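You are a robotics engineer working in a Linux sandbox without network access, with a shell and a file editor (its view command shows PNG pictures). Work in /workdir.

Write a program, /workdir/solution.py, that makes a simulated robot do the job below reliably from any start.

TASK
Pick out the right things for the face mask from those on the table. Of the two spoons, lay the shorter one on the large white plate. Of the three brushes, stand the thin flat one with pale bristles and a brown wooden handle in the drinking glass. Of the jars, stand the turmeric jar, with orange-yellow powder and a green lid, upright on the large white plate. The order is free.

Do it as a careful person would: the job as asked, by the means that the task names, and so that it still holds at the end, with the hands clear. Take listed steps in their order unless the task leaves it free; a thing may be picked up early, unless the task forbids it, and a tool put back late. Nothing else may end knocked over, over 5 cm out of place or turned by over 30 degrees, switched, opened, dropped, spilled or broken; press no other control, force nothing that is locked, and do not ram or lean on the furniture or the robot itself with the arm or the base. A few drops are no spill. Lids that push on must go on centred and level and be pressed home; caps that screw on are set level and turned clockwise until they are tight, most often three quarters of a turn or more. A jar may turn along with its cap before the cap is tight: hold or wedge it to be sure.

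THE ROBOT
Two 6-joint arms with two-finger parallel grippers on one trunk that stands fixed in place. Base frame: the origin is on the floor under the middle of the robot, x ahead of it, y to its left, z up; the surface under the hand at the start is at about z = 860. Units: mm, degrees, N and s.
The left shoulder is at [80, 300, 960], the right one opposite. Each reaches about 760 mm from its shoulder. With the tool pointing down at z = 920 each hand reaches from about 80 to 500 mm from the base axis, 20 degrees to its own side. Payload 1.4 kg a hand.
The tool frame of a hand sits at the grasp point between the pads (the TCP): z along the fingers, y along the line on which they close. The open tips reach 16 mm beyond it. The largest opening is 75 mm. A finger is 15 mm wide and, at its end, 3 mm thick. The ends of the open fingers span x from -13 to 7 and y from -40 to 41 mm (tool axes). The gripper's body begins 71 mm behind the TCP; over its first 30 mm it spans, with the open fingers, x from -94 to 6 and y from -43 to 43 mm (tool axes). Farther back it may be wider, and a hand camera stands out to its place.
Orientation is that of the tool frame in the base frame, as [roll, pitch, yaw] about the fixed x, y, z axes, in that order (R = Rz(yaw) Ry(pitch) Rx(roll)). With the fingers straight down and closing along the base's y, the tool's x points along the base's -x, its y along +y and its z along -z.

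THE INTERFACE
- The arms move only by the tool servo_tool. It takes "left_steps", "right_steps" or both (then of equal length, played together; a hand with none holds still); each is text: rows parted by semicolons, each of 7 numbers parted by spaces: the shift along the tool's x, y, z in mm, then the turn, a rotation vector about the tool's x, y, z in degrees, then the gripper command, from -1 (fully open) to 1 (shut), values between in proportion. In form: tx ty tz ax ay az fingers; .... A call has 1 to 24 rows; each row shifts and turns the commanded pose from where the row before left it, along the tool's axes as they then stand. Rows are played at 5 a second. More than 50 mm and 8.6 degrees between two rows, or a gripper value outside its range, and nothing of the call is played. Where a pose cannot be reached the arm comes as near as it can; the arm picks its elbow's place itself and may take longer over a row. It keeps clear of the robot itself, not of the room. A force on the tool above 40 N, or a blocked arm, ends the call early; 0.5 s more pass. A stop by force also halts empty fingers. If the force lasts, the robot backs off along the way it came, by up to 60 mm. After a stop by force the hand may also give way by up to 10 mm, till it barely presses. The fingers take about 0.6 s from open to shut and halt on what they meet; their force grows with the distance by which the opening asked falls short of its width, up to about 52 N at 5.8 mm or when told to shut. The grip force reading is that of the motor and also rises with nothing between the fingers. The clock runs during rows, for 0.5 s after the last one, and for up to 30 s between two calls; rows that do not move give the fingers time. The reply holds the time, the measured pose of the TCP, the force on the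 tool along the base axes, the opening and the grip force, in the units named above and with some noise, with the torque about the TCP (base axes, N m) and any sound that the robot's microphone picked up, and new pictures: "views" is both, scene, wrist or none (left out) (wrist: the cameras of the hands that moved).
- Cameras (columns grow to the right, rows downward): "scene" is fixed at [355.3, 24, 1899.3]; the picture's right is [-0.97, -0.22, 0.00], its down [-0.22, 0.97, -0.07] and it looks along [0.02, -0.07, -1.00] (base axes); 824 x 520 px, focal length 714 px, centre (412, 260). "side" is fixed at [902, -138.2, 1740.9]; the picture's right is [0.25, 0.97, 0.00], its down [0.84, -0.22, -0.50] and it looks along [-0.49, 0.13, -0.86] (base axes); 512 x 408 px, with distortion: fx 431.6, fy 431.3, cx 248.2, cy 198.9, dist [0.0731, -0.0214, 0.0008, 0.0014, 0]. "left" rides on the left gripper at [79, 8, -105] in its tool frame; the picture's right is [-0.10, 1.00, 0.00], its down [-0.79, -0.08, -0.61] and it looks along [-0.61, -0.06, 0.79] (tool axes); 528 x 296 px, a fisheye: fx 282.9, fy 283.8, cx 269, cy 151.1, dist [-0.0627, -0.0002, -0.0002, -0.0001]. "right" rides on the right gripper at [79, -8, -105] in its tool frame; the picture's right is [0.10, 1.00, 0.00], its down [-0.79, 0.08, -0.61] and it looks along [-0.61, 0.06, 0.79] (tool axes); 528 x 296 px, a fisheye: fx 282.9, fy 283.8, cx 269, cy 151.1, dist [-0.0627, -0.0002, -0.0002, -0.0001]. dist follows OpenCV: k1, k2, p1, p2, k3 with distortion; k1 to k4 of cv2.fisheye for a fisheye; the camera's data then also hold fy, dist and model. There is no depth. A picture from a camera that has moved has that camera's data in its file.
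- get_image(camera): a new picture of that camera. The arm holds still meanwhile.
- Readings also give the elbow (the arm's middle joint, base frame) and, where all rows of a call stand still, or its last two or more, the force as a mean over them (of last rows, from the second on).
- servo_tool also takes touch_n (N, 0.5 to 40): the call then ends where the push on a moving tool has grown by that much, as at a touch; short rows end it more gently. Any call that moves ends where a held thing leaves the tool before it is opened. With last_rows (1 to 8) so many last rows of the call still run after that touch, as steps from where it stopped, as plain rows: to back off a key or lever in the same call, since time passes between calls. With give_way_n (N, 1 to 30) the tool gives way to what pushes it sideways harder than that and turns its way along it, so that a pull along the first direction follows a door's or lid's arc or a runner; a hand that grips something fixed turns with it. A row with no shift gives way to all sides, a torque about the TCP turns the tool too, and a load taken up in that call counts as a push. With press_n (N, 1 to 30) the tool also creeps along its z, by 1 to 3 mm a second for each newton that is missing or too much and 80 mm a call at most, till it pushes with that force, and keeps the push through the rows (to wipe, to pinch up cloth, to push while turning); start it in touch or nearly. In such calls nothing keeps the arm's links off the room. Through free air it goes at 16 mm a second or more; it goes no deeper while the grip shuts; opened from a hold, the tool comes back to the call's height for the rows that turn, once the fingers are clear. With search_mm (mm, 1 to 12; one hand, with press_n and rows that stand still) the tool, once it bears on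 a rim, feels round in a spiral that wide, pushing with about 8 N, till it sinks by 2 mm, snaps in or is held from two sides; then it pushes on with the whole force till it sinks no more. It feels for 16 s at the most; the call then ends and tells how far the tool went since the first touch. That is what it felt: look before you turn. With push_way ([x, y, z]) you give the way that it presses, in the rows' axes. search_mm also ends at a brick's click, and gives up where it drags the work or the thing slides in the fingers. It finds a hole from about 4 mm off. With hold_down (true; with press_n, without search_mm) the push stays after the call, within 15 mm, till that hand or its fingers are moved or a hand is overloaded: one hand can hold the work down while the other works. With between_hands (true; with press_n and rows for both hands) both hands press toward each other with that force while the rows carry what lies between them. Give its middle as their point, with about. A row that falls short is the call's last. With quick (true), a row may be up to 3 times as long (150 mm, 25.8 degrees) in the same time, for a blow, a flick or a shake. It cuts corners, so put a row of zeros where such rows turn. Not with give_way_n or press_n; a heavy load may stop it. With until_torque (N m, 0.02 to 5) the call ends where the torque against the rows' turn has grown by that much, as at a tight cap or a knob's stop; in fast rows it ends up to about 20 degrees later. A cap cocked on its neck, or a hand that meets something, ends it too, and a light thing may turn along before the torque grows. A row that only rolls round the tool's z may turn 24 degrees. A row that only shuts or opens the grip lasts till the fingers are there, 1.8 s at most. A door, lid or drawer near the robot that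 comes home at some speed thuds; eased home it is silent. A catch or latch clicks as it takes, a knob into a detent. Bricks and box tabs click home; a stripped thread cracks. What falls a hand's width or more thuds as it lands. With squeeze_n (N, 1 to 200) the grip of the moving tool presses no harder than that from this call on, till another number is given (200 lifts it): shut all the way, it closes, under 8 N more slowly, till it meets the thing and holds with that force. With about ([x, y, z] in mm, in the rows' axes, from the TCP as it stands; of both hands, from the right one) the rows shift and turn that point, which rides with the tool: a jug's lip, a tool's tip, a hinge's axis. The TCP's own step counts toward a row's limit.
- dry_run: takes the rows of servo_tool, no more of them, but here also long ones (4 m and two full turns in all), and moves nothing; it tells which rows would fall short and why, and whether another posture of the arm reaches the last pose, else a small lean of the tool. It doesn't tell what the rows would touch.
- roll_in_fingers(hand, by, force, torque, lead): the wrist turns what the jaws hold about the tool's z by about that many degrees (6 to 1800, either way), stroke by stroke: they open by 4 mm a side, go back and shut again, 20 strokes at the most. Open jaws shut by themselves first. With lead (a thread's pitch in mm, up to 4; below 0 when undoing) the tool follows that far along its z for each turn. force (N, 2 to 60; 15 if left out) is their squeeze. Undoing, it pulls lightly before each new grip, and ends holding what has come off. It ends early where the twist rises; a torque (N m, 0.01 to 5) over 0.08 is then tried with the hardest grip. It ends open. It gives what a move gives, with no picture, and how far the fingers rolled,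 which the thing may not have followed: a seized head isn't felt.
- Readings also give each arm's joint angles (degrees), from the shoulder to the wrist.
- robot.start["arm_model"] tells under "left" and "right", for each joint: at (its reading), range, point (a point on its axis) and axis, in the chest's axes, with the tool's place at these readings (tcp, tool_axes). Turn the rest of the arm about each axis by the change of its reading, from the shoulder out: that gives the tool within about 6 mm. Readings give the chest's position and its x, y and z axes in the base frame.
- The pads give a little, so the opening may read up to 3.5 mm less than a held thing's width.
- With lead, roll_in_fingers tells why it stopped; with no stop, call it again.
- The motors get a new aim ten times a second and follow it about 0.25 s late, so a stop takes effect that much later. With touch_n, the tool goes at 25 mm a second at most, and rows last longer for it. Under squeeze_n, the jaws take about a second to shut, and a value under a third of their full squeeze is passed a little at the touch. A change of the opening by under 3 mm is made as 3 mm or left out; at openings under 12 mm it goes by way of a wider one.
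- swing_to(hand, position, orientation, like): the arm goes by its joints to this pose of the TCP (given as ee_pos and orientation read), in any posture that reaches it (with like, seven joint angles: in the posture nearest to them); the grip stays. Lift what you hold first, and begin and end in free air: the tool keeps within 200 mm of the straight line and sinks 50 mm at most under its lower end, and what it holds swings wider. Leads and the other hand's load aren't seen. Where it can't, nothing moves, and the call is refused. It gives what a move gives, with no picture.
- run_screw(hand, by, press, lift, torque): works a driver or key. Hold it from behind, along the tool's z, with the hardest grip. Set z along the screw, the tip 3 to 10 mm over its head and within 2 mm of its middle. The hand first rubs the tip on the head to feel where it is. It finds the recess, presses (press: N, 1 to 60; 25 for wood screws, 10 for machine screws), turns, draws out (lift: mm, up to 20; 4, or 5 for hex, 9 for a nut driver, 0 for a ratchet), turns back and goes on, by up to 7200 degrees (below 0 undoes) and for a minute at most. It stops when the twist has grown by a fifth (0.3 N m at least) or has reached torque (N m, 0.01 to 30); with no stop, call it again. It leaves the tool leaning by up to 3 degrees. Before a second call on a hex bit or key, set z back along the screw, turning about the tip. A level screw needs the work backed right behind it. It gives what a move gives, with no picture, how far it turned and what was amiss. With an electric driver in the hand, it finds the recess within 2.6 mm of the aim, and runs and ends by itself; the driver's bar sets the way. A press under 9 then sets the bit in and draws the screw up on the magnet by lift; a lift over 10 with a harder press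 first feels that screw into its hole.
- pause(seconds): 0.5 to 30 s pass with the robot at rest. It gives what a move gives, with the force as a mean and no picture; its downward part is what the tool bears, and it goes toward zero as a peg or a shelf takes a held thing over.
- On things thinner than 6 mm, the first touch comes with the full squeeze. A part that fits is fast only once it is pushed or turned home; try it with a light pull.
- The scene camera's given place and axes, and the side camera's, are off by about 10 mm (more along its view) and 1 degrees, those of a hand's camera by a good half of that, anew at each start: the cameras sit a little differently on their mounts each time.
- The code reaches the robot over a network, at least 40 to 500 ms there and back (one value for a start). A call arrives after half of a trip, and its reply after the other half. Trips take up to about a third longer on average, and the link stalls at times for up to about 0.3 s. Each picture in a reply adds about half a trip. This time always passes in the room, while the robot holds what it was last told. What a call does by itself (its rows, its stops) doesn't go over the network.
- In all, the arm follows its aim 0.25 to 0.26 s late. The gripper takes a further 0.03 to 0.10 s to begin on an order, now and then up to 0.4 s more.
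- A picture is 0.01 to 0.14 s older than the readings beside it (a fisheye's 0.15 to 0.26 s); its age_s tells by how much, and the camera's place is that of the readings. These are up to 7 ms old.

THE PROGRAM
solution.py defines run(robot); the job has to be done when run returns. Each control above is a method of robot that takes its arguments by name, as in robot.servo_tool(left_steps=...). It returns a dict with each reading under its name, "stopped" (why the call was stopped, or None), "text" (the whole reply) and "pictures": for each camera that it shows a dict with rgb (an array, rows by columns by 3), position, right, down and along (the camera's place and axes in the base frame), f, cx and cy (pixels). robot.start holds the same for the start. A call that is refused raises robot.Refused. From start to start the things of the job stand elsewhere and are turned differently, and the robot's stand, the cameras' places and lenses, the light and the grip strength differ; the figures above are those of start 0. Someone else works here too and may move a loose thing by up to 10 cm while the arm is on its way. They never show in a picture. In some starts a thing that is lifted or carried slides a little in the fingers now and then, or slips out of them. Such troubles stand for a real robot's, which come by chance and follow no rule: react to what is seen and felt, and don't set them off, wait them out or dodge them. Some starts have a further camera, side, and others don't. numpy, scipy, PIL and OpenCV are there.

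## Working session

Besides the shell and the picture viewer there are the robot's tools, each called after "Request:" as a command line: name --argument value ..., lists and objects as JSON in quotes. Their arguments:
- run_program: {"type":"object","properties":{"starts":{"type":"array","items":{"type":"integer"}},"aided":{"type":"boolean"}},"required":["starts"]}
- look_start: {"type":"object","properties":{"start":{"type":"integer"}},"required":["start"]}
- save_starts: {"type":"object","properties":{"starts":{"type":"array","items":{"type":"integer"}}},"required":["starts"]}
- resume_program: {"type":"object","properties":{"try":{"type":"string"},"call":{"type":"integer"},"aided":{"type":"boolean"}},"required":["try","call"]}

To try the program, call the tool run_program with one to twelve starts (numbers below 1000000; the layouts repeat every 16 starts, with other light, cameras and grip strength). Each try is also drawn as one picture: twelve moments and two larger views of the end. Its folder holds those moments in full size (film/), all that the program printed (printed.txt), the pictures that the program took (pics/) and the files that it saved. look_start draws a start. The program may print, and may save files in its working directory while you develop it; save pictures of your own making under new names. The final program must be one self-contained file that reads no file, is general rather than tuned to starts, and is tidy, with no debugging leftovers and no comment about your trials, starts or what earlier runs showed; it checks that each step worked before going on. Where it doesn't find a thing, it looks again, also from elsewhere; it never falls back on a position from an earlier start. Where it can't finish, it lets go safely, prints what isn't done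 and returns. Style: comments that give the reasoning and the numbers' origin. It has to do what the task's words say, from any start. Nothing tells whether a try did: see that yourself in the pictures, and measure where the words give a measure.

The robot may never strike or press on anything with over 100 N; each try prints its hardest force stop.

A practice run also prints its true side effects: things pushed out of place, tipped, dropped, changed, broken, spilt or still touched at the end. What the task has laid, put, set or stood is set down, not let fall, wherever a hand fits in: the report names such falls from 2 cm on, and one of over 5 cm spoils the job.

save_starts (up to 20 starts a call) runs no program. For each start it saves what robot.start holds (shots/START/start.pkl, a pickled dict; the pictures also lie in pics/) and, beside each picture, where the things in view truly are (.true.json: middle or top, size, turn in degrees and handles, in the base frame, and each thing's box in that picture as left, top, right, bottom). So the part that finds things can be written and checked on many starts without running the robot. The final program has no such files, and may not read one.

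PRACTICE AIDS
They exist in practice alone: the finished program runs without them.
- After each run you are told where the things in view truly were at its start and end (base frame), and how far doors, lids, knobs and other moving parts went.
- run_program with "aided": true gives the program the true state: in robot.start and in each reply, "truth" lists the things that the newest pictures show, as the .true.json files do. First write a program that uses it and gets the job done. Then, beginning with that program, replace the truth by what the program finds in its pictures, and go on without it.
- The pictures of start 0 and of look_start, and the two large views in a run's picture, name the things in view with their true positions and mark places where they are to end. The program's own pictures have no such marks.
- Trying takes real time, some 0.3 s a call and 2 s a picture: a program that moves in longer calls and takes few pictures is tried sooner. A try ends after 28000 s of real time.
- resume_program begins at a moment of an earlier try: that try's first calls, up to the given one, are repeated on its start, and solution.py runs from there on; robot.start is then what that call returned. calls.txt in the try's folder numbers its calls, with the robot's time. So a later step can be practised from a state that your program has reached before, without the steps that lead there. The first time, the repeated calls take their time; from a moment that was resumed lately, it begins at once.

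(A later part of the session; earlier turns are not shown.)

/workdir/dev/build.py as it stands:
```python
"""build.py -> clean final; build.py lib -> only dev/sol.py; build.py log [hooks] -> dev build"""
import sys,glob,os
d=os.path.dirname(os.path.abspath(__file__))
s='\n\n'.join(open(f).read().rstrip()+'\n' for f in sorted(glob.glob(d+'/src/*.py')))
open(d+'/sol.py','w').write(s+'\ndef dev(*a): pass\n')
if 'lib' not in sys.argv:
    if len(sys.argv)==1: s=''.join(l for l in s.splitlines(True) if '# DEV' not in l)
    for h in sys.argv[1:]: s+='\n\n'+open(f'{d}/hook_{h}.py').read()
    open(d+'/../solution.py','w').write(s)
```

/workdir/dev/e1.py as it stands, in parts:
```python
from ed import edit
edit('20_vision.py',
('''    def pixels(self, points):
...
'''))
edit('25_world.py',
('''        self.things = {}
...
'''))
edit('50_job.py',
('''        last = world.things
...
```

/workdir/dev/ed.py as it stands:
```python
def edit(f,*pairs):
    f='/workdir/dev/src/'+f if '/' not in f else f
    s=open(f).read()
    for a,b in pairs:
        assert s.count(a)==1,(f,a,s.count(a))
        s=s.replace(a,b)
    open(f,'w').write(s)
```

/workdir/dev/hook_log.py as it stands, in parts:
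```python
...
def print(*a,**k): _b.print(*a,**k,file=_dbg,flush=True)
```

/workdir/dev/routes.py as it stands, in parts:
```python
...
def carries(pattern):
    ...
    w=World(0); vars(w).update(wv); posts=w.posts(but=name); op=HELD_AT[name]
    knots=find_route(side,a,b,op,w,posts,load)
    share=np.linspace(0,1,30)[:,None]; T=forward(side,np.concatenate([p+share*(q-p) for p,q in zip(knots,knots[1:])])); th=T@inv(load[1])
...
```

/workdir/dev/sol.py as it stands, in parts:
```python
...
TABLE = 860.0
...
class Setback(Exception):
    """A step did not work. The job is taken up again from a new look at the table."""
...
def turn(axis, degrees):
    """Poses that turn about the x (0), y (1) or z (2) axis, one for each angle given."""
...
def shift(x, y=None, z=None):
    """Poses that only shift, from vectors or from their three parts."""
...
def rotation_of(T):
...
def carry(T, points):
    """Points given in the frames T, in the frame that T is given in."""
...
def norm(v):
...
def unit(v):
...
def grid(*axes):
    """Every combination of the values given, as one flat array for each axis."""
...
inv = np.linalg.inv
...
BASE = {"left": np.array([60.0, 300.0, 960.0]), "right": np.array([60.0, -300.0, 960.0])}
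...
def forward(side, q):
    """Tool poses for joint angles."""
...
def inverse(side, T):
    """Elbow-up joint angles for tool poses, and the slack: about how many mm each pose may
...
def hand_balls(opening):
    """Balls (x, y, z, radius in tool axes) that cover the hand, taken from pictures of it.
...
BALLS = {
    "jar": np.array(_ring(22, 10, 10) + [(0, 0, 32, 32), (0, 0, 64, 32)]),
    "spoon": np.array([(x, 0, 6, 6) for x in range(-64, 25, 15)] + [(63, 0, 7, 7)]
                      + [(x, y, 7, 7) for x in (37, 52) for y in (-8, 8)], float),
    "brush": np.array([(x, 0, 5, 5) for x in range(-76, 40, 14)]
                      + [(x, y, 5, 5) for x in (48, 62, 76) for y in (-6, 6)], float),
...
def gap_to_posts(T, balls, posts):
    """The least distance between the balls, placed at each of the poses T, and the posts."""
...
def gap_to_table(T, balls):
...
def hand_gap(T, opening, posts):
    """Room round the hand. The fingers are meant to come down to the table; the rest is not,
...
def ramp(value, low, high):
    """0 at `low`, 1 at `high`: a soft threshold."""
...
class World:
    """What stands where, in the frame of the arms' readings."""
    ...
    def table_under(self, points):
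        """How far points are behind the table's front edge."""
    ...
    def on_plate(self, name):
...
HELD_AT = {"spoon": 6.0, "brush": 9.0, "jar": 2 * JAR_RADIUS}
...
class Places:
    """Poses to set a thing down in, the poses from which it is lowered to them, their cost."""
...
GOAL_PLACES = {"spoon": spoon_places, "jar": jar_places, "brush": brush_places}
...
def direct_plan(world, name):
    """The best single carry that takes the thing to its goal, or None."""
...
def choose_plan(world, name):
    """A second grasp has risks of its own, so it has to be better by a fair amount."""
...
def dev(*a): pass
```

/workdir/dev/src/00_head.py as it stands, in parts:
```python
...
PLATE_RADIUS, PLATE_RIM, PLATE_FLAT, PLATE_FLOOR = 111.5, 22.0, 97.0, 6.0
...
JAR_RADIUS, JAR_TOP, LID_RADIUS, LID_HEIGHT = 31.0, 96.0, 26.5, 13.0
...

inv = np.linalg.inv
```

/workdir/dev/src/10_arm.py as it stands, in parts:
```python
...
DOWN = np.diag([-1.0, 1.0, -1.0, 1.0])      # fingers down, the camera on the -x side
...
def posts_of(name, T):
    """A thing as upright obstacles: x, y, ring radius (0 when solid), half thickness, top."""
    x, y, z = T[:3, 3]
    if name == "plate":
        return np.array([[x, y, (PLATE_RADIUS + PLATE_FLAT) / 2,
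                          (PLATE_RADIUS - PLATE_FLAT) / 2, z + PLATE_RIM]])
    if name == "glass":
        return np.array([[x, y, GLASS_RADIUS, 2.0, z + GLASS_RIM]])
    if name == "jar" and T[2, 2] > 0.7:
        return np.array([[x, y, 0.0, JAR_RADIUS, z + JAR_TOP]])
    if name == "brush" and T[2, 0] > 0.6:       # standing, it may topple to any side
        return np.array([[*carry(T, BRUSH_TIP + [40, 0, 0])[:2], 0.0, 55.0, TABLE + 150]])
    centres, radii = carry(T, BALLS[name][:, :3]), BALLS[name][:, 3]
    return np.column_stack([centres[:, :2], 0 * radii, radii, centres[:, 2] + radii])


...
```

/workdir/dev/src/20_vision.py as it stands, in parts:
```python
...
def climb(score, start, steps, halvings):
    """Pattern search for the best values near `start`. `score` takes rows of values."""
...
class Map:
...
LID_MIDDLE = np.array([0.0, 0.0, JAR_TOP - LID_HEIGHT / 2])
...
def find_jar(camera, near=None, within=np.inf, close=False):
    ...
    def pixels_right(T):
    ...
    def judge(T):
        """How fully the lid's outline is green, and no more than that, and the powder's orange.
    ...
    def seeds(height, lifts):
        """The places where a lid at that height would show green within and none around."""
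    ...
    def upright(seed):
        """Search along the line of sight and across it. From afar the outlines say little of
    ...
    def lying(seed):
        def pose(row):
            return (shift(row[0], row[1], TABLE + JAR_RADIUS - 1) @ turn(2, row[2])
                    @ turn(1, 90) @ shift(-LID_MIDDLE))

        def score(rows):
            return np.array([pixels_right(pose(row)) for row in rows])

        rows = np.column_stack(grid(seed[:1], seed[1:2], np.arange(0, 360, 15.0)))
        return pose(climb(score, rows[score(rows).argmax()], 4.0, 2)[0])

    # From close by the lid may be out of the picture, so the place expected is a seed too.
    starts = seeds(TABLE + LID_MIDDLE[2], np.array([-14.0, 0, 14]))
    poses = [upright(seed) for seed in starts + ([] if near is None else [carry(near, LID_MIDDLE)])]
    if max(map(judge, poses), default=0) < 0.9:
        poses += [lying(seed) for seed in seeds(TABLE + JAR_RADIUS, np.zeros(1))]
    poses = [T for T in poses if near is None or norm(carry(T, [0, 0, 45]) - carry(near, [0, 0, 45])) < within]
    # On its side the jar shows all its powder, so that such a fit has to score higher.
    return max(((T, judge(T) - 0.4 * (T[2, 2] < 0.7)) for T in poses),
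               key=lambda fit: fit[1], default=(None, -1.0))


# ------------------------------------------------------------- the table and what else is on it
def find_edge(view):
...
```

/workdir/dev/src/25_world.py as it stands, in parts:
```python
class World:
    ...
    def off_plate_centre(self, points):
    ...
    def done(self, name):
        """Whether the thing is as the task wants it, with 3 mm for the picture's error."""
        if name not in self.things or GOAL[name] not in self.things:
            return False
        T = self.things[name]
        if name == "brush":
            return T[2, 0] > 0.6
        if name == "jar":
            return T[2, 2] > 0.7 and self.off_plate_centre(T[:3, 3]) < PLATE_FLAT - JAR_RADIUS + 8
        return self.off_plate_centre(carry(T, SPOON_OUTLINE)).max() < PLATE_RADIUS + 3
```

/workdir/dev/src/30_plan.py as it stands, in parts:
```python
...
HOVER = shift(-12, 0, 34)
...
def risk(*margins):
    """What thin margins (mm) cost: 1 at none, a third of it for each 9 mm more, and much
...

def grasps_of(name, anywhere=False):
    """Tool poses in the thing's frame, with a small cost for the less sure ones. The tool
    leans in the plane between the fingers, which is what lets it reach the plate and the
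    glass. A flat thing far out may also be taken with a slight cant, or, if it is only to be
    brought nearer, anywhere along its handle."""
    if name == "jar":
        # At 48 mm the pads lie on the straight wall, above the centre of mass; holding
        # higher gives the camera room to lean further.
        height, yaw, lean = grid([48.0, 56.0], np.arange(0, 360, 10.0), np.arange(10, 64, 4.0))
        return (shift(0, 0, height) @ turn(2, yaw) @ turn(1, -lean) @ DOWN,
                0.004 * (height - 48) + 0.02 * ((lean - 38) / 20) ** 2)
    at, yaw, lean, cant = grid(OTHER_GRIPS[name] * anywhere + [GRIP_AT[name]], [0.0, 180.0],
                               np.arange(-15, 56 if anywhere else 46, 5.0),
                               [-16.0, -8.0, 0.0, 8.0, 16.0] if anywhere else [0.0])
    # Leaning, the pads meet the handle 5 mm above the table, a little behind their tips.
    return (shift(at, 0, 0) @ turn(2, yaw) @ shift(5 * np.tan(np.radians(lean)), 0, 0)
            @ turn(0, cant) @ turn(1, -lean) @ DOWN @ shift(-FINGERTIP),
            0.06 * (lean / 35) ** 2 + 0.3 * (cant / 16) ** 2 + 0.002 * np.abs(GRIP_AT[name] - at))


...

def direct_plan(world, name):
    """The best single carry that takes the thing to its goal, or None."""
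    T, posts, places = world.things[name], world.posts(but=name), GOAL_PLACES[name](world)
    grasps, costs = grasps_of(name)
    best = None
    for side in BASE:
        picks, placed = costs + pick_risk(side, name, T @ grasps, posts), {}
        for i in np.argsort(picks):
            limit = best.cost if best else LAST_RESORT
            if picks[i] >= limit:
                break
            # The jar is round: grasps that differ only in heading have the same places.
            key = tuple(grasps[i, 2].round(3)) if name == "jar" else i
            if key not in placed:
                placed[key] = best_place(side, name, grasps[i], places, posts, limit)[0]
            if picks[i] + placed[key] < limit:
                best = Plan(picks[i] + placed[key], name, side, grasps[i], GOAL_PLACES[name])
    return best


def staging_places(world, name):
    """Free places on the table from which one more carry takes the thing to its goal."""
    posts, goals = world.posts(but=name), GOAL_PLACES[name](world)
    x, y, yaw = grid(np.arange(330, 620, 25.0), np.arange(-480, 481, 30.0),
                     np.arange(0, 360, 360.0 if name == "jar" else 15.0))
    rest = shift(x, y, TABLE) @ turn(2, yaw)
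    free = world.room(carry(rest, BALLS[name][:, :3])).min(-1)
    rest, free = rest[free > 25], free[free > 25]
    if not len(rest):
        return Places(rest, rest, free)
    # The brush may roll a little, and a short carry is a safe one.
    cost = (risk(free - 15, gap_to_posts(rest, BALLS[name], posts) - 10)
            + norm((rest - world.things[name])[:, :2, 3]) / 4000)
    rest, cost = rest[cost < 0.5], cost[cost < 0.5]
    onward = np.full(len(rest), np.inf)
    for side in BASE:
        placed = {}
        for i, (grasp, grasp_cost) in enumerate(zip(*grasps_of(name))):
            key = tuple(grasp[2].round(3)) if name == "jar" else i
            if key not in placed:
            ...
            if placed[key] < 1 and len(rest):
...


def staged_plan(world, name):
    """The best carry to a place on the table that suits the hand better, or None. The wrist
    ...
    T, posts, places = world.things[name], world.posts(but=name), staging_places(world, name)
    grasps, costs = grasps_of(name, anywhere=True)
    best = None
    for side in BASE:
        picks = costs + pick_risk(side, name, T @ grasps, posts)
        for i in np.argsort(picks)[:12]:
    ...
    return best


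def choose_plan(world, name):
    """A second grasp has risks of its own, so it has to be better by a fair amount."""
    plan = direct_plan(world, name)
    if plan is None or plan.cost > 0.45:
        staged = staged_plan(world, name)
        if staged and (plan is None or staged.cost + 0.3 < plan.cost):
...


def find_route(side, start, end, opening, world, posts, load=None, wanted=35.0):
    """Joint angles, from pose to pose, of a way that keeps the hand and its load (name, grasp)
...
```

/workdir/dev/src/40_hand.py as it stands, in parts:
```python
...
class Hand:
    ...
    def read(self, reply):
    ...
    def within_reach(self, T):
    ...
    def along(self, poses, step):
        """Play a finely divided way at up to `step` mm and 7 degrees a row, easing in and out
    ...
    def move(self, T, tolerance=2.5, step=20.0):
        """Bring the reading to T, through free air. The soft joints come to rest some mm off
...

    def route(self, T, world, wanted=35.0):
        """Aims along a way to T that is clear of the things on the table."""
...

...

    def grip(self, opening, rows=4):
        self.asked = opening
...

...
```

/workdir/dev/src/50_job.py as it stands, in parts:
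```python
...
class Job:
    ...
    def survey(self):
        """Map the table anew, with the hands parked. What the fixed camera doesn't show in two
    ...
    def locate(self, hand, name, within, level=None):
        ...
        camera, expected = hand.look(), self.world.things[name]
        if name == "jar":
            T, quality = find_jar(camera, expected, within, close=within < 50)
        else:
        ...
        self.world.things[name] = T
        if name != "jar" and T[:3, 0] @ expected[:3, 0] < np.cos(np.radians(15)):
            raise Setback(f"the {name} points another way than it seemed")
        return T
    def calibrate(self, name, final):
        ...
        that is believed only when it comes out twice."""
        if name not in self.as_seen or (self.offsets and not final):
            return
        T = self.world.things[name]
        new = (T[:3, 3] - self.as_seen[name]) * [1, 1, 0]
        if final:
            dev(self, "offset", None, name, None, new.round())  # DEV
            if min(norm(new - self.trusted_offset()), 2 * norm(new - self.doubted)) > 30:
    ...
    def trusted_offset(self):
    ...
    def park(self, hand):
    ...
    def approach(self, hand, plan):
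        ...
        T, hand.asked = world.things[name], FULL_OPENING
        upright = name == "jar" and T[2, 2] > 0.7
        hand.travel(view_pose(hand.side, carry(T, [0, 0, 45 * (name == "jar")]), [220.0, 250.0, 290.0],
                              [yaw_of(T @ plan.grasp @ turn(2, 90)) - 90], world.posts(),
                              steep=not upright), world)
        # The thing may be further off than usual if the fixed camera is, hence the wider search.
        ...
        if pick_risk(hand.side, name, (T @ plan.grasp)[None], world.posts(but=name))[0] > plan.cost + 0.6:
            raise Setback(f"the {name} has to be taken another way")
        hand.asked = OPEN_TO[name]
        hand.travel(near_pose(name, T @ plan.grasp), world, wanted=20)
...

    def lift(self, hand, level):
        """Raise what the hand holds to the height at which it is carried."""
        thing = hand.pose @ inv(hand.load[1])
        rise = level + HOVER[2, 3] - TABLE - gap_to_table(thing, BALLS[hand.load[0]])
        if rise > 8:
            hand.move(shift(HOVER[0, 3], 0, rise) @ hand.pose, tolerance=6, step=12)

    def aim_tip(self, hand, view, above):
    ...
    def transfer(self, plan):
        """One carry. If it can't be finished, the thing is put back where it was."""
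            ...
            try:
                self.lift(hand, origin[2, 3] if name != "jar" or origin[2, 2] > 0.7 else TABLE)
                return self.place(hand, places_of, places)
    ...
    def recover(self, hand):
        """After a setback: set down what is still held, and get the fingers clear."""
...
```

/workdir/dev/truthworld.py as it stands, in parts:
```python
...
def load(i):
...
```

```bash
cd /workdir/dev; cat > e2.py <<'E'
import re
s=open('src/30_plan.py').read()
i=s.index('def find_route')
s=s[:i]+'''def find_route(side, start, end, opening, world, load=None, wanted=35.0):
    """Joint angles, from pose to pose, of a way that keeps the hand and its load (name, grasp)
    clear: straight in the joints, or through two points beside or above that line. A load is
    kept low and over the table, so that a slip does no harm."""
    def room(T, posts):
        gap = np.minimum(hand_gap(T, opening, posts), gap_to_table(T, hand_balls(opening)) + 10)
        if not load:
            return gap
        thing, balls = T @ inv(load[1]), BALLS[load[0]]
        return np.minimum.reduce([gap, gap_to_posts(thing, balls, posts) + 8,
                                  gap_to_table(thing, balls) + 10])

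    ends = inverse(side, np.array([start, end]))[0]
    outs, ups = np.arange(-150, 91, 30.0), [0.0, 15, 35, 70, 110, 150]
    first, second, up, early = grid(outs, outs, ups, [0.2, 0.4])
    keep = np.abs(first - second) <= 60
    share = np.column_stack([early, 1 - early])[keep, :, None]
    line = forward(side, ends[0] + share * (ends[1] - ends[0]))
    line[..., 2, 3] = start[2, 3] + share[..., 0] * (end - start)[2, 3] + up[keep, None]
    radial = unit((line[..., :3, 3] - BASE[side]) * [1, 1, 0])
    vias, slack = inverse(side, shift(np.column_stack([first, second])[keep, :, None] * radial) @ line)
    straight = ends[0] + np.array([1 / 3, 2 / 3])[:, None] * (ends[1] - ends[0])
    knots = np.array([[ends[0], *via, ends[1]] for via in [straight, *vias[slack.min(-1) > 0]]])
    share = np.linspace(0, 1, 13)[1:, None]
    T = forward(side, np.concatenate([knots[:, :1]] + [
        knots[:, k, None] + share * (knots[:, k + 1, None] - knots[:, k, None])
        for k in range(3)], 1))
    steps = norm(np.diff(T[..., :3, 3], axis=1))
    cost = steps.sum(-1) / 2500
    if load:
        thing = (T @ inv(load[1]))[:, 1:]
        harm = (gap_to_table(thing, BALLS[load[0]]) / 150
                + 0.3 * risk(world.table_under(thing[..., :3, 3]) - 20))
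        cost += (harm * steps).sum(-1) / (steps.sum(-1) + 1)
    # The jar's height is put right as it goes, so it needs 12 mm less room below than beside it.
    posts = world.posts(but=load and load[0])
    gap = room(T, posts - [0, 0, 0, 0, 12 if load and load[0] == "jar" else 0])
    # The ends are given; only what is tighter than they are tells against a way.
    travelled = np.concatenate([0 * steps[:, :1], np.cumsum(steps, -1)], -1)
    fair = np.minimum.reduce([gap[:, :1] + 0.15 * travelled, np.full_like(gap, wanted),
                              gap[:, -1:] + 0.15 * (travelled[:, -1:] - travelled)])
    best = (cost + np.expm1(np.maximum(fair - gap, 0).max(-1) / 12) / 4).argmin()
    gap = room(T[best], posts)
    if gap.min() < min(0, gap[0], gap[-1]) - 2:
        raise Setback("no clear way for the arm")
    return knots[best]
'''
open('src/30_plan.py','w').write(s)
from ed import edit
s=open('src/40_hand.py').read()
i=s.index('    def route(self'); j=s.index('    def grip(self')
s=s[:i]+'''    def follow(self, way, step, sag):
        """Play a way that starts near the reading. The aim keeps above it by as much as it is
        now above the reading, up to `sag`, and fades over into that from where it is."""
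        poses = shift(0, 0, np.clip((self.aim - self.pose)[2, 3], 0, sag)) @ way
        fade = np.clip(1 - np.arange(len(poses)) / min(100, len(poses) - 1), 0, 1)[:, None]
        poses[:, :3, 3] += fade * (self.aim - poses[0])[:3, 3]
        poses[:, :3, :3] = poses[:, :3, :3] @ Rotation.from_rotvec(
            fade * rotation_of(inv(poses[0]) @ self.aim), degrees=True).as_matrix()
        self.along(poses, step)

    def travel(self, T, world, wanted=35.0):
        """Go to T by a way that is clear of the things on the table. The jar, under which the
        arm sags by up to 28 mm, goes in short stages: after each its height is put right, and
        a slip is noticed before the jar is dragged over."""
        knots = find_route(self.side, self.within_reach(self.pose), self.within_reach(T),
                           max(self.opening, self.asked), world, self.load, wanted)
        share = np.linspace(0, 1, 200)[:, None]
        way = forward(self.side, np.concatenate(
            [a + share * (b - a) for a, b in zip(knots, knots[1:])]))
        if not self.load or self.load[0] != "jar":
            return self.follow(way, 24.0 if self.load else 36.0, 12.0)
        length = np.concatenate([[0], np.cumsum(norm(np.diff(way[:, :3, 3], axis=0)))])
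        cuts = np.searchsorted(length, np.linspace(0, length[-1], 2 + int(length[-1] / 45))[1:-1])
        for stage in np.split(way, cuts):
            self.follow(stage, 20.0, 28.0)

'''+s[j:]
open('src/40_hand.py','w').write(s)
edit('50_job.py',
('''        """Raise what the hand holds to the height at which it is carried."""
''','''        """Raise what the hand holds to the height at which it is carried; near the table's
        edge, straight up."""
'''),
('''            hand.move(shift(HOVER[0, 3], 0, rise) @ hand.pose, tolerance=6, step=12)
''','''            nearer = HOVER[0, 3] * ramp(self.world.table_under(thing[:3, 3]), 50, 90)
            hand.move(shift(nearer, 0, rise) @ hand.pose, tolerance=6, step=12)
'''))
E
python3 e2.py; python3 build.py lib; sed -i 's/find_route(side,a,b,op,w,posts,load)/find_route(side,a,b,op,w,load)/' routes.py; time python3 routes.py - jar; echo; python3 routes.py - spoon
```

```text
start0   len434 h59/53 hand43 load4 high4 edge59 | start1   len319 h41/38 hand47 load17 high34 edge40
start2   len261 h44/42 hand53 load19 high145 edge15 | start3   len381 h40/36 hand50 load15 high61 edge59
start4   len218 h40/36 hand48 load15 high102 edge41 | start5   len351 h45/41 hand41 load18 high35 edge61
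start6   len358 h114/91 hand38 load17 high17 edge88 | start7   len245 h40/35 hand46 load14 high78 edge73
start8   len199 h40/36 hand50 load15 high145 edge76 | start9   len287 h52/45 hand52 load18 high43 edge114
start10  len195 h40/35 hand45 load16 high58 edge43 | start11  len311 h40/37 hand38 load15 high33 edge116
start12  len216 h40/38 hand54 load16 high68 edge110 | start13  len216 h40/40 hand52 load17 high145 edge110
start14  len285 h40/40 hand51 load18 high73 edge156 | start15  len283 h41/40 hand56 load18 high145 edge24
start16  len330 h40/38 hand41 load16 high41 edge115 | start17  len333 h41/38 hand39 load17 high31 edge44
start19  len423 h40/38 hand53 load15 high89 edge61 | start23  len200 h40/38 hand35 load16 high35 edge90

start0   len322 h50/42 hand35 load28 high91 edge46 | start1   len316 h57/48 hand35 load27 high57 edge36
start2   len342 h58/51 hand36 load27 high54 edge20 | start3   len284 h52/47 hand35 load26 high106 edge57
start4   len311 h72/55 hand47 load35 high84 edge-4 | start5   len204 h54/47 hand32 load24 high68 edge125
start6   len293 h53/44 hand35 load31 high35 edge125 | start7   len331 h56/49 hand36 load34 high49 edge59
start8   len289 h56/49 hand35 load31 high56 edge40 | start9   len276 h54/50 hand33 load27 high33 edge53
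start10  len281 h53/47 hand35 load28 high80 edge14 | start11  len329 h61/47 hand43 load28 high79 edge13
start12  len346 h53/45 hand36 load31 high59 edge94 | start13  len252 h71/60 hand28 load32 high28 edge130
start14  len267 h54/48 hand35 load31 high110 edge99 | start15  len332 h52/45 hand35 load25 high42 edge73
start16  len305 h49/42 hand33 load26 high111 edge42 | start17  len323 h57/48 hand36 load27 high71 edge34
start19  len284 h52/47 hand35 load26 high145 edge64 | start23  len304 h55/49 hand36 load27 high70 edge66
real	0m4.866s
user	0m4.890s
sys	0m0.159s
```

```bash
cd /workdir/dev; cat > t7.py <<'E'
from sol import *; import pickle,sys
np.set_printoptions(suppress=True,precision=0,linewidth=200)
for run,name,side,a,b,load,wv in pickle.load(open('out/carries.pkl','rb')):
    if name!='jar' or run!=sys.argv[1]: continue
    w=World(0); vars(w).update(wv); posts=w.posts(but=name); op=HELD_AT[name]
    knots=find_route(side,a,b,op,w,load)
    share=np.linspace(0,1,6)[:,None]; T=forward(side,np.concatenate([p+share*(q-p) for p,q in zip(knots,knots[1:])])); th=T@inv(load[1])
    print(th[:,:3,3].T); print(gap_to_posts(th,BALLS[name],posts)); print(hand_gap(T,op,posts)); print(posts[(posts[:,0]<620)&(abs(posts[:,1])<330)&(posts[:,4]>885)])
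E
python3 t7.py 011_start0
```

```text
[[ 408.  403.  394.  383.  369.  353.  353.  379.  405.  430.  453.  475.  475.  496.  516.  536.  555.  574.]
 [-174. -144. -113.  -81.  -48.  -15.  -15.    0.   18.   38.   60.   85.   85.   87.   90.   93.   98.  104.]
 [ 898.  909.  915.  919.  918.  914.  914.  914.  915.  915.  915.  915.  915.  914.  912.  909.  905.  900.]]
[12.  7. 14. 17. 32. 62. 62. 65. 79. 57. 40. 33. 33. 32. 30. 27. 27. 33.]
[51. 43. 47. 53. 67. 76. 76. 83. 88. 76. 67. 65. 65. 65. 62. 61. 64. 69.]
[[ 409. -110.    0.   21.  901.]
 [ 547. -155.   39.    2.  952.]]
```

```bash
cd /workdir/dev; cat > mcl.py <<'E'
"""mcl.py count : planner Monte Carlo for a jar that lies on its side"""
import os; os.environ['OMP_NUM_THREADS']=os.environ['OPENBLAS_NUM_THREADS']='1'
from sol import *; import pickle,sys,copy,time
from multiprocessing import Pool
np.set_printoptions(suppress=True,precision=1)
W=pickle.load(open('/workdir/dev/out/worlds.pkl','rb'))
def case(s,k):
    w=World(0); vars(w).update(copy.deepcopy(W[s,'jar'])); rng=np.random.default_rng([s,k])
    a,b=w.things['jar'][:2,3],w.things['plate'][:2,3]
    for _ in range(500):
        p=a+rng.uniform(0,0.9)*(b-a)+rng.normal(0,35,2); on=norm(p-b)<60
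        T=shift(*p,TABLE+30+6*on)@turn(2,rng.uniform(0,360))@turn(1,90)@shift(0,0,-46)
        pts=carry(T,BALLS['jar'][:,:3])
        if w.table_under(pts).min()>5 and gap_to_posts(T[None],BALLS['jar'],w.posts(but='jar'))[0]>-1 and (on or norm(p-b)>120):
            w.things['jar']=T; return w
def one(a):
    w=case(*a); t=time.time(); d=direct_plan(w,'jar'); p=choose_plan(w,'jar')
    return a,(9 if d is None else d.cost),(9 if p is None else p.cost),time.time()-t,w.things['jar'],w.on_plate('jar')
if __name__=='__main__':
    R=Pool(2).map(one,[(s,k) for s in range(16) for k in range(int(sys.argv[1]))],1)
    d,c=np.array([r[1:3] for r in R]).T
    print(len(R),'direct <1',(d<1).sum(),'any <1',(c<1).sum(),'none',(c>5).sum(),'time',np.mean([r[3] for r in R]).round(1),np.max([r[3] for r in R]).round(1))
    print('; '.join(f"{a[0]}/{a[1]} {carry(T,[0,0,46])[:2].round()}{'P'*int(on)} h{np.degrees(np.arctan2(T[1,2],T[0,2])):.0f} {'-' if cost>5 else round(float(cost),2)}" for a,_,cost,_,T,on in R if cost>1))
E
time python3 mcl.py 3
```

```text
48 direct <1 13 any <1 15 none 23 time 2.9 6.5
0/0 [574.  56.]P h-97 -; 0/1 [ 453. -104.] h46 1.29; 0/2 [ 425. -194.] h52 -; 1/0 [605. 154.] h-166 -; 1/1 [583. 125.] h56 2.46; 2/0 [467. -41.] h33 2.31; 2/1 [472. -36.] h-105 -; 2/2 [648.  28.]P h-136 2.24; 3/0 [ 526. -106.] h-16 -; 3/1 [ 495. -180.] h154 -; 4/0 [612. 130.]P h29 -; 4/1 [602.  89.]P h161 -; 4/2 [612.  85.]P h-157 -; 5/0 [391. -43.] h16 -; 5/1 [383.  54.] h-10 -; 6/0 [ 552. -223.] h135 -; 6/1 [572. -20.]P h16 -; 6/2 [ 366. -234.] h-157 -; 7/0 [467. 120.] h-64 -; 8/1 [495. 134.] h-24 -; 9/0 [561. -79.] h-5 -; 9/1 [572.  30.] h151 1.0; 10/1 [464. -23.] h-18 -; 10/2 [455. -40.] h27 2.5; 11/0 [466.   4.] h47 1.22; 11/1 [620. 201.]P h-63 -; 11/2 [477. -96.] h177 -; 12/2 [502.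   7.] h101 -; 13/2 [512.  86.] h178 -; 14/0 [ 553. -128.] h108 1.08; 14/1 [541. -71.] h69 1.13; 14/2 [524. -34.] h-119 1.88; 15/0 [557.  89.] h124 -
real	1m10.437s
user	2m17.903s
sys	0m0.193s
```

```bash
cd /workdir/dev; cat > e3.py <<'E'
from ed import edit
edit('00_head.py',
('''inv = np.linalg.inv
''','''inv = np.linalg.inv
ON_SIDE = shift(0, 0, JAR_RADIUS - 1) @ turn(1, 90) @ shift(0, 0, -JAR_TOP / 2)


def on_side(name, T):
    """Whether this is the jar, and has toppled."""
    return name == "jar" and T[2, 2] < 0.7
'''))
edit('10_arm.py',('if name == "jar" and T[2, 2] > 0.7:','if name == "jar" and not on_side(name, T):'))
edit('25_world.py',('''            return T[2, 2] > 0.7 and self.off_plate_centre(T[:3, 3]) < PLATE_FLAT - JAR_RADIUS + 8
''','''            return (not on_side(name, T)
                    and self.off_plate_centre(T[:3, 3]) < PLATE_FLAT - JAR_RADIUS + 8)
'''))
edit('20_vision.py',
('''        def pose(row):
            return (shift(row[0], row[1], TABLE + JAR_RADIUS - 1) @ turn(2, row[2])
                    @ turn(1, 90) @ shift(-LID_MIDDLE))

        def score(rows):
            return np.array([pixels_right(pose(row)) for row in rows])

        rows = np.column_stack(grid(seed[:1], seed[1:2], np.arange(0, 360, 15.0)))
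        return pose(climb(score, rows[score(rows).argmax()], 4.0, 2)[0])
''','''        def pose(row):
            return shift(seed + row[:3]) @ turn(2, row[3]) @ turn(1, 90) @ shift(-LID_MIDDLE)

        def score(rows):
            return np.array([pixels_right(pose(row)) - row[2] ** 2 / 2 for row in rows])

        rows = np.column_stack(grid([0], [0], [0], np.arange(0, 360, 15.0)))
        return pose(climb(score, rows[score(rows).argmax()], 4.0, 2)[0])
'''),
('''    # From close by the lid may be out of the picture, so the place expected is a seed too.
    starts = seeds(TABLE + LID_MIDDLE[2], np.array([-14.0, 0, 14]))
    poses = [upright(seed) for seed in starts + ([] if near is None else [carry(near, LID_MIDDLE)])]
    if max(map(judge, poses), default=0) < 0.9:
        poses += [lying(seed) for seed in seeds(TABLE + JAR_RADIUS, np.zeros(1))]
    poses = [T for T in poses if near is None or norm(carry(T, [0, 0, 45]) - carry(near, [0, 0, 45])) < within]
    # On its side the jar shows all its powder, so that such a fit has to score higher.
    return max(((T, judge(T) - 0.4 * (T[2, 2] < 0.7)) for T in poses),
''','''    # From close by the lid may be out of the picture, so the place expected is a seed too.
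    expected = [] if near is None else [carry(near, LID_MIDDLE)]
    poses = []
    if near is None or not on_side("jar", near):
        poses += map(upright, seeds(TABLE + LID_MIDDLE[2], np.array([-14.0, 0, 14])) + expected)
    if near is None or on_side("jar", near):
        poses += map(lying, seeds(TABLE + JAR_RADIUS, np.zeros(1)) + expected)
    if near is not None:
        poses = [T for T in poses if norm(carry(T - near, [0, 0, JAR_TOP / 2])) < within]
    # On its side the jar shows all its powder, so that such a fit has to score higher.
    return max(((T, judge(T) - 0.4 * on_side("jar", T)) for T in poses),
'''))
edit('30_plan.py',
('''def grasps_of(name, anywhere=False):''','''def grasps_of(name, anywhere=False, toppled=False):'''),
('''    if name == "jar":
        # At 48 mm the pads''','''    if toppled:
        # From above, and 6 mm short of its axis, which keeps the fingertips over the plate's
        # rim. To stand it up, the hand has to lean toward the lid, with the camera away from it.
        spin, lean, flip = grid(np.arange(-30, 31, 10.0), np.arange(30, 140 if anywhere else 64, 8.0),
                                [0.0, 180.0][:1 + anywhere])
        return (shift(0, 0, 50) @ turn(2, spin) @ turn(1, -lean) @ DOWN @ turn(2, flip)
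                @ shift(0, 0, -6), 0.15 * (spin / 30) ** 2 + 0.1 * ((lean - 90) / 50) ** 2)
    if name == "jar":
        # At 48 mm the pads'''),
('''    grasps, costs = grasps_of(name)
    best = None
    for side in BASE:
''','''    grasps, costs = grasps_of(name, toppled=on_side(name, T))
    best = None
    for side in sides:
'''),
('def direct_plan(world, name):','def direct_plan(world, name, sides):'),
('def staged_plan(world, name):','def staged_plan(world, name, sides):'),
('''    x, y, yaw = grid(np.arange(330, 620, 25.0), np.arange(-480, 481, 30.0),
                     np.arange(0, 360, 360.0 if name == "jar" else 15.0))
    rest = shift(x, y, TABLE) @ turn(2, yaw)
''','''    toppled = on_side(name, world.things[name])
    x, y, yaw = grid(np.arange(330, 620, 25.0), np.arange(-480, 481, 30.0),
                     np.arange(0, 360, 360.0 if name == "jar" and not toppled else 15.0))
    rest = shift(x, y, TABLE) @ turn(2, yaw) @ (ON_SIDE if toppled else np.eye(4))
'''),
('enumerate(zip(*grasps_of(name))):','enumerate(zip(*grasps_of(name, toppled=toppled))):'),
('''    grasps, costs = grasps_of(name, anywhere=True)
    best = None
    for side in BASE:
''','''    grasps, costs = grasps_of(name, anywhere=True, toppled=on_side(name, T))
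    best = None
    for side in sides:
'''),
('''def choose_plan(world, name):''','''def choose_plan(world, name, sides=tuple(BASE)):'''),
('plan = direct_plan(world, name)','plan = direct_plan(world, name, sides)'),
('staged = staged_plan(world, name)','staged = staged_plan(world, name, sides)'),
)
edit('50_job.py',
('''        if name != "jar" and T[:3, 0] @ expected[:3, 0] < np.cos(np.radians(15)):
''','''        axis = 2 if name == "jar" else 0
        if T[:3, axis] @ expected[:3, axis] < np.cos(np.radians(15)):
'''),
('''        if name not in self.as_seen or (self.offsets and not final):
            return
        T = self.world.things[name]
        new = (T[:3, 3] - self.as_seen[name]) * [1, 1, 0]
        if final:
''','''        if name not in self.as_seen:
            return
        T = self.world.things[name]
        new = (T[:3, 3] - self.as_seen[name]) * [1, 1, 0]
        if not final and self.offsets and norm(new - self.trusted_offset()) > 25:
            return
        if final:
'''),
('''        upright = name == "jar" and T[2, 2] > 0.7
''',''),
('steep=not upright), world)','steep=name != "jar" or on_side(name, T)), world)'),
('''            raise Setback(f"the {name} has to be taken another way")
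''','''            better = choose_plan(world, name, [hand.side])
            dev(self, "plan", None, name, None, better)  # DEV
            if better is None:
                raise Setback(f"the {name} is out of this hand's reach")
            plan.grasp, plan.places_of = better.grasp, better.places_of
'''),
('''origin[2, 3] if name != "jar" or origin[2, 2] > 0.7 else TABLE)''','''TABLE + PLATE_FLOOR * self.world.on_plate(name))'''),
)
E
python3 e3.py; python3 build.py lib; sed -i "s/direct_plan(w,'jar')/direct_plan(w,'jar',BASE)/" mcl.py; time python3 mcl.py 3
```

```text
48 direct <1 17 any <1 47 none 0 time 1.4 3.4
4/0 [612. 130.]P h29 1.18
real	0m33.152s
user	1m3.715s
sys	0m0.195s
```

```bash
cd /workdir/dev; cat > e4.py <<'E'
from ed import edit
edit('50_job.py',
('''    def lift(self, hand, level):''','''    def lift(self, hand, origin):'''),
('''        thing = hand.pose @ inv(hand.load[1])
        rise = level + HOVER[2, 3] - TABLE - gap_to_table(thing, BALLS[hand.load[0]])
''','''        thing, balls = hand.pose @ inv(hand.load[1]), BALLS[hand.load[0]]
        rise = gap_to_table(origin, balls) + HOVER[2, 3] - gap_to_table(thing, balls)
'''),
('self.lift(hand, TABLE + PLATE_FLOOR * self.world.on_plate(name))','self.lift(hand, origin)'))
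E
python3 e4.py; cat > hook_topple.py <<'E'
# ---- development hook: lay the jar on its side first, then do only the jar
_do=Job.do
def _topple(self):
    for hand in self.hands.values():
        self.rise(hand,120); self.park(hand)
    self.survey(); w=self.world; rng=np.random.default_rng(int(abs(w.eye).sum()*100))
    a,b=w.things['jar'][:2,3],w.things['plate'][:2,3]; posts=w.posts(but='jar')
    for _ in range(300):
        p=a+rng.uniform(0.2,1)*(b-a)+rng.normal(0,25,2); on=norm(p-b)<50; h=rng.uniform(0,360)
        L=shift(*p,TABLE+6*on)@turn(2,h)@ON_SIDE
        if w.table_under(carry(L,BALLS['jar'][:,:3])).min()<60 or gap_to_posts(L[None],BALLS['jar'],posts)[0]<3 or not(on or norm(p-b)>120): continue
        tilt,spin=grid([50.,65,80],np.arange(0,360,10.))
        rest=shift(*L[:2,3],TABLE+6*on+31*np.sin(np.radians(tilt)))@turn(2,h)@turn(1,tilt)@turn(2,spin)
        pl=Places(rest,HOVER@rest,(90-tilt)/300); old=GOAL_PLACES['jar']; GOAL_PLACES['jar']=lambda w:pl
        plan=direct_plan(w,'jar',BASE); GOAL_PLACES['jar']=old
        if plan and plan.cost<0.6: break
    print('TOPPLE at',p,'heading',h,'on plate',on)
    try: self.transfer(plan)
    except Setback as e: print('topple setback',e); self.recover(self.hands[plan.side])
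    self.park(self.hands[plan.side]); self.attempts.update(spoon=99,brush=99)
    _do(self)
Job.do=_topple
E
python3 build.py log dev topple
```

```text
(no output)
```

Request:
run_program --starts '[1,2,4,5,8,11]' --aided true

```text
start 1: the program ran to its end; ended at 108 s after 53 calls; force stops 0; side effects: none; picture: runs/018_start1/film.png
truly, at the start (base frame, mm): mask brush middle [491.0, -67.0, 864.0], turned 178.0 degrees; tumbler middle [581.0, 17.0, 906.0], turned 58.0 degrees; turmeric jar middle [450.0, 63.0, 906.0], turned -117.0 degrees; plate middle [743.0, 246.0, 871.0], turned -103.0 degrees; teaspoon middle [441.0, 211.0, 867.0], turned -40.0 degrees; lid middle [450.0, 63.0, 949.0], turned -117.0 degrees; makeup brush middle [620.0, -200.0, 876.0], turned 0.0 degrees; small glass bowl middle [740.0, 450.0, 884.0], turned -90.0 degrees; kitchen scale middle [780.0, -410.0, 869.0], turned -94.0 degrees
truly, at the end (base frame, mm): mask brush middle [491.0, -67.0, 864.0], turned 178.0 degrees; tumbler middle [581.0, 17.0, 906.0], turned 58.0 degrees; turmeric jar middle [689.0, 234.0, 912.0], turned -68.0 degrees; plate middle [743.0, 246.0, 871.0], turned -102.0 degrees; teaspoon middle [441.0, 211.0, 867.0], turned -40.0 degrees

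start 2: the program ran to its end; ended at 170 s after 95 calls; force stops 0; side effects: none; picture: runs/018_start2/film.png
truly, at the start (base frame, mm): mask brush middle [495.0, -198.0, 864.0], turned 150.0 degrees; tumbler middle [658.0, -217.0, 906.0], turned 84.0 degrees; turmeric jar middle [419.0, -41.0, 906.0], turned 173.0 degrees; plate middle [669.0, 58.0, 871.0], turned 134.0 degrees; teaspoon middle [435.0, 230.0, 867.0], turned -82.0 degrees; makeup brush middle [620.0, -300.0, 876.0], turned 0.0 degrees; lid middle [419.0, -41.0, 949.0], turned 173.0 degrees; small glass bowl middle [740.0, 350.0, 884.0], turned -90.0 degrees; kitchen scale tare button middle [690.0, -559.0, 879.0], slid to -0.0 (shut 0.0, open 2.0); green clay jar middle [800.0, -150.0, 906.0], turned -90.0 degrees; lid middle [800.0, -150.0, 949.0], turned -90.0 degrees; kitchen scale middle [780.0, -510.0, 869.0], turned -94.0 degrees; tea strainer middle [730.0, 550.0, 884.0], turned 75.0 degrees
truly, at the end (base frame, mm): mask brush middle [495.0, -198.0, 864.0], turned 150.0 degrees; tumbler middle [658.0, -217.0, 906.0], turned 84.0 degrees; turmeric jar middle [665.0, 50.0, 912.0], turned 155.0 degrees; plate middle [669.0, 58.0, 871.0], turned 134.0 degrees; teaspoon middle [435.0, 230.0, 867.0], turned -82.0 degrees
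truly, parts that move: kitchen scale tare button slides from 0 (shut) to 2 (open) mm: -0 at the start, -0 to -0 on the way, -0 at the end

start 4: the program ran to its end; ended at 229 s after 116 calls; force stops 0; side effects: none; picture: runs/018_start4/film.png
truly, at the start (base frame, mm): mask brush middle [458.0, -227.0, 864.0], turned 129.0 degrees; tumbler middle [621.0, -109.0, 906.0], turned 6.0 degrees; turmeric jar middle [445.0, -41.0, 906.0], turned -167.0 degrees; plate middle [654.0, 83.0, 871.0], turned 81.0 degrees; teaspoon middle [418.0, 194.0, 867.0], turned -86.0 degrees; makeup brush middle [620.0, -350.0, 876.0], turned 0.0 degrees; lid middle [445.0, -41.0, 949.0], turned -167.0 degrees; small glass bowl middle [740.0, 300.0, 884.0], turned -90.0 degrees; tea strainer middle [730.0, 500.0, 884.0], turned 75.0 degrees; green clay jar middle [800.0, -200.0, 906.0], turned -90.0 degrees; lid middle [800.0, -200.0, 949.0], turned -90.0 degrees; kitchen scale tare button middle [690.0, -609.0, 879.0], slid to -0.0 (shut 0.0, open 2.0)
truly, at the end (base frame, mm): mask brush middle [458.0, -227.0, 864.0], turned 129.0 degrees; tumbler middle [623.0, -110.0, 906.0], turned 5.0 degrees; turmeric jar middle [644.0, 91.0, 912.0], turned -125.0 degrees; plate middle [654.0, 83.0, 871.0], turned 81.0 degrees; teaspoon middle [418.0, 194.0, 867.0], turned -86.0 degrees
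truly, parts that move: kitchen scale tare button slides from 0 (shut) to 2 (open) mm: -0 at the start, -0 to -0 on the way, -0 at the end

start 5: the program ran to its end; ended at 189 s after 114 calls; force stops 0; side effects: none; picture: runs/018_start5/film.png
truly, at the start (base frame, mm): mask brush middle [409.0, -109.0, 864.0], turned 6.0 degrees; tumbler middle [509.0, -3.0, 906.0], turned -59.0 degrees; turmeric jar middle [374.0, -32.0, 906.0], turned 3.0 degrees; plate middle [584.0, 181.0, 871.0], turned 87.0 degrees; teaspoon middle [428.0, 289.0, 867.0], turned 99.0 degrees; makeup brush middle [520.0, -200.0, 876.0], turned 0.0 degrees; kitchen scale tare button middle [590.0, -459.0, 879.0], slid to -0.0 (shut 0.0, open 2.0); lid middle [374.0, -32.0, 949.0], turned 3.0 degrees; kitchen scale middle [680.0, -410.0, 869.0], turned -94.0 degrees; small glass bowl middle [640.0, 450.0, 884.0], turned -90.0 degrees; makeup brush middle [740.0, -230.0, 876.0], turned 0.0 degrees; green clay jar middle [700.0, -50.0, 906.0], turned -90.0 degrees; lid middle [700.0, -50.0, 949.0], turned -90.0 degrees
truly, at the end (base frame, mm): mask brush middle [409.0, -109.0, 864.0], turned 6.0 degrees; tumbler middle [509.0, -3.0, 906.0], turned -59.0 degrees; turmeric jar middle [574.0, 177.0, 912.0], turned -166.0 degrees; plate middle [584.0, 181.0, 871.0], turned 87.0 degrees; teaspoon middle [428.0, 289.0, 867.0], turned 99.0 degrees; kitchen scale tare button middle [590.0, -459.0, 879.0], slid to -0.0 (shut 0.0, open 2.0); small glass bowl middle [640.0, 450.0, 884.0], turned -90.0 degrees; tea strainer middle [630.0, 650.0, 884.0], turned 75.0 degrees; makeup brush middle [520.0, -200.0, 876.0], turned 0.0 degrees
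truly, parts that move: kitchen scale tare button slides from 0 (shut) to 2 (open) mm: -0 at the start, -0 to -0 on the way, -0 at the end

start 8: the program ran to its end; ended at 238 s after 123 calls; force stops 0; side effects: none; picture: runs/018_start8/film.png
truly, at the start (base frame, mm): mask brush middle [511.0, -111.0, 864.0], turned 79.0 degrees; tumbler middle [684.0, -123.0, 906.0], turned 75.0 degrees; turmeric jar middle [482.0, 54.0, 906.0], turned 152.0 degrees; plate middle [676.0, 151.0, 871.0], turned -9.0 degrees; teaspoon middle [455.0, 251.0, 867.0], turned 93.0 degrees; makeup brush middle [620.0, -250.0, 876.0], turned 0.0 degrees; lid middle [482.0, 54.0, 949.0], turned 152.0 degrees; small glass bowl middle [740.0, 400.0, 884.0], turned -90.0 degrees; kitchen scale tare button middle [690.0, -509.0, 879.0], slid to -0.0 (shut 0.0, open 2.0); kitchen scale middle [780.0, -460.0, 869.0], turned -94.0 degrees; green clay jar middle [800.0, -100.0, 906.0], turned -90.0 degrees
truly, at the end (base frame, mm): mask brush middle [511.0, -111.0, 864.0], turned 79.0 degrees; tumbler middle [684.0, -123.0, 906.0], turned 75.0 degrees; turmeric jar middle [668.0, 150.0, 912.0], turned 175.0 degrees; plate middle [677.0, 151.0, 871.0], turned -9.0 degrees; teaspoon middle [455.0, 251.0, 867.0], turned 93.0 degrees
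truly, parts that move: kitchen scale tare button slides from 0 (shut) to 2 (open) mm: -0 at the start, -0 to -0 on the way, -0 at the end

start 11: the program ran to its end; ended at 125 s after 76 calls; force stops 0; side effects: jar turmeric tipped; picture: runs/018_start11/film.png
truly, at the start (base frame, mm): mask brush middle [393.0, -193.0, 864.0], turned 50.0 degrees; tumbler middle [581.0, -8.0, 906.0], turned -122.0 degrees; turmeric jar middle [462.0, -41.0, 906.0], turned -60.0 degrees; plate middle [651.0, 207.0, 871.0], turned 98.0 degrees; teaspoon middle [372.0, 249.0, 867.0], turned 66.0 degrees; makeup brush middle [570.0, -200.0, 876.0], turned 0.0 degrees; lid middle [462.0, -41.0, 949.0], turned -60.0 degrees; kitchen scale tare button middle [640.0, -459.0, 879.0], slid to -0.0 (shut 0.0, open 2.0); small glass bowl middle [690.0, 450.0, 884.0], turned -90.0 degrees; kitchen scale middle [730.0, -410.0, 869.0], turned -94.0 degrees; spoon middle [790.0, 170.0, 869.0], turned -90.0 degrees; makeup brush middle [790.0, -230.0, 876.0], turned 0.0 degrees; green clay jar middle [750.0, -50.0, 906.0], turned -90.0 degrees; lid middle [750.0, -50.0, 949.0], turned -90.0 degrees
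truly, at the end (base frame, mm): mask brush middle [393.0, -193.0, 864.0], turned 50.0 degrees; tumbler middle [581.0, -8.0, 906.0], turned -122.0 degrees; turmeric jar middle [720.0, 214.0, 897.0], turned -175.0 degrees; plate middle [651.0, 207.0, 871.0], turned 98.0 degrees; teaspoon middle [372.0, 249.0, 867.0], turned 66.0 degrees; kitchen scale tare button middle [640.0, -459.0, 879.0], slid to -0.0 (shut 0.0, open 2.0)
truly, parts that move: kitchen scale tare button slides from 0 (shut) to 2 (open) mm: -0 at the start, -0 to -0 on the way, -0 at the end
```

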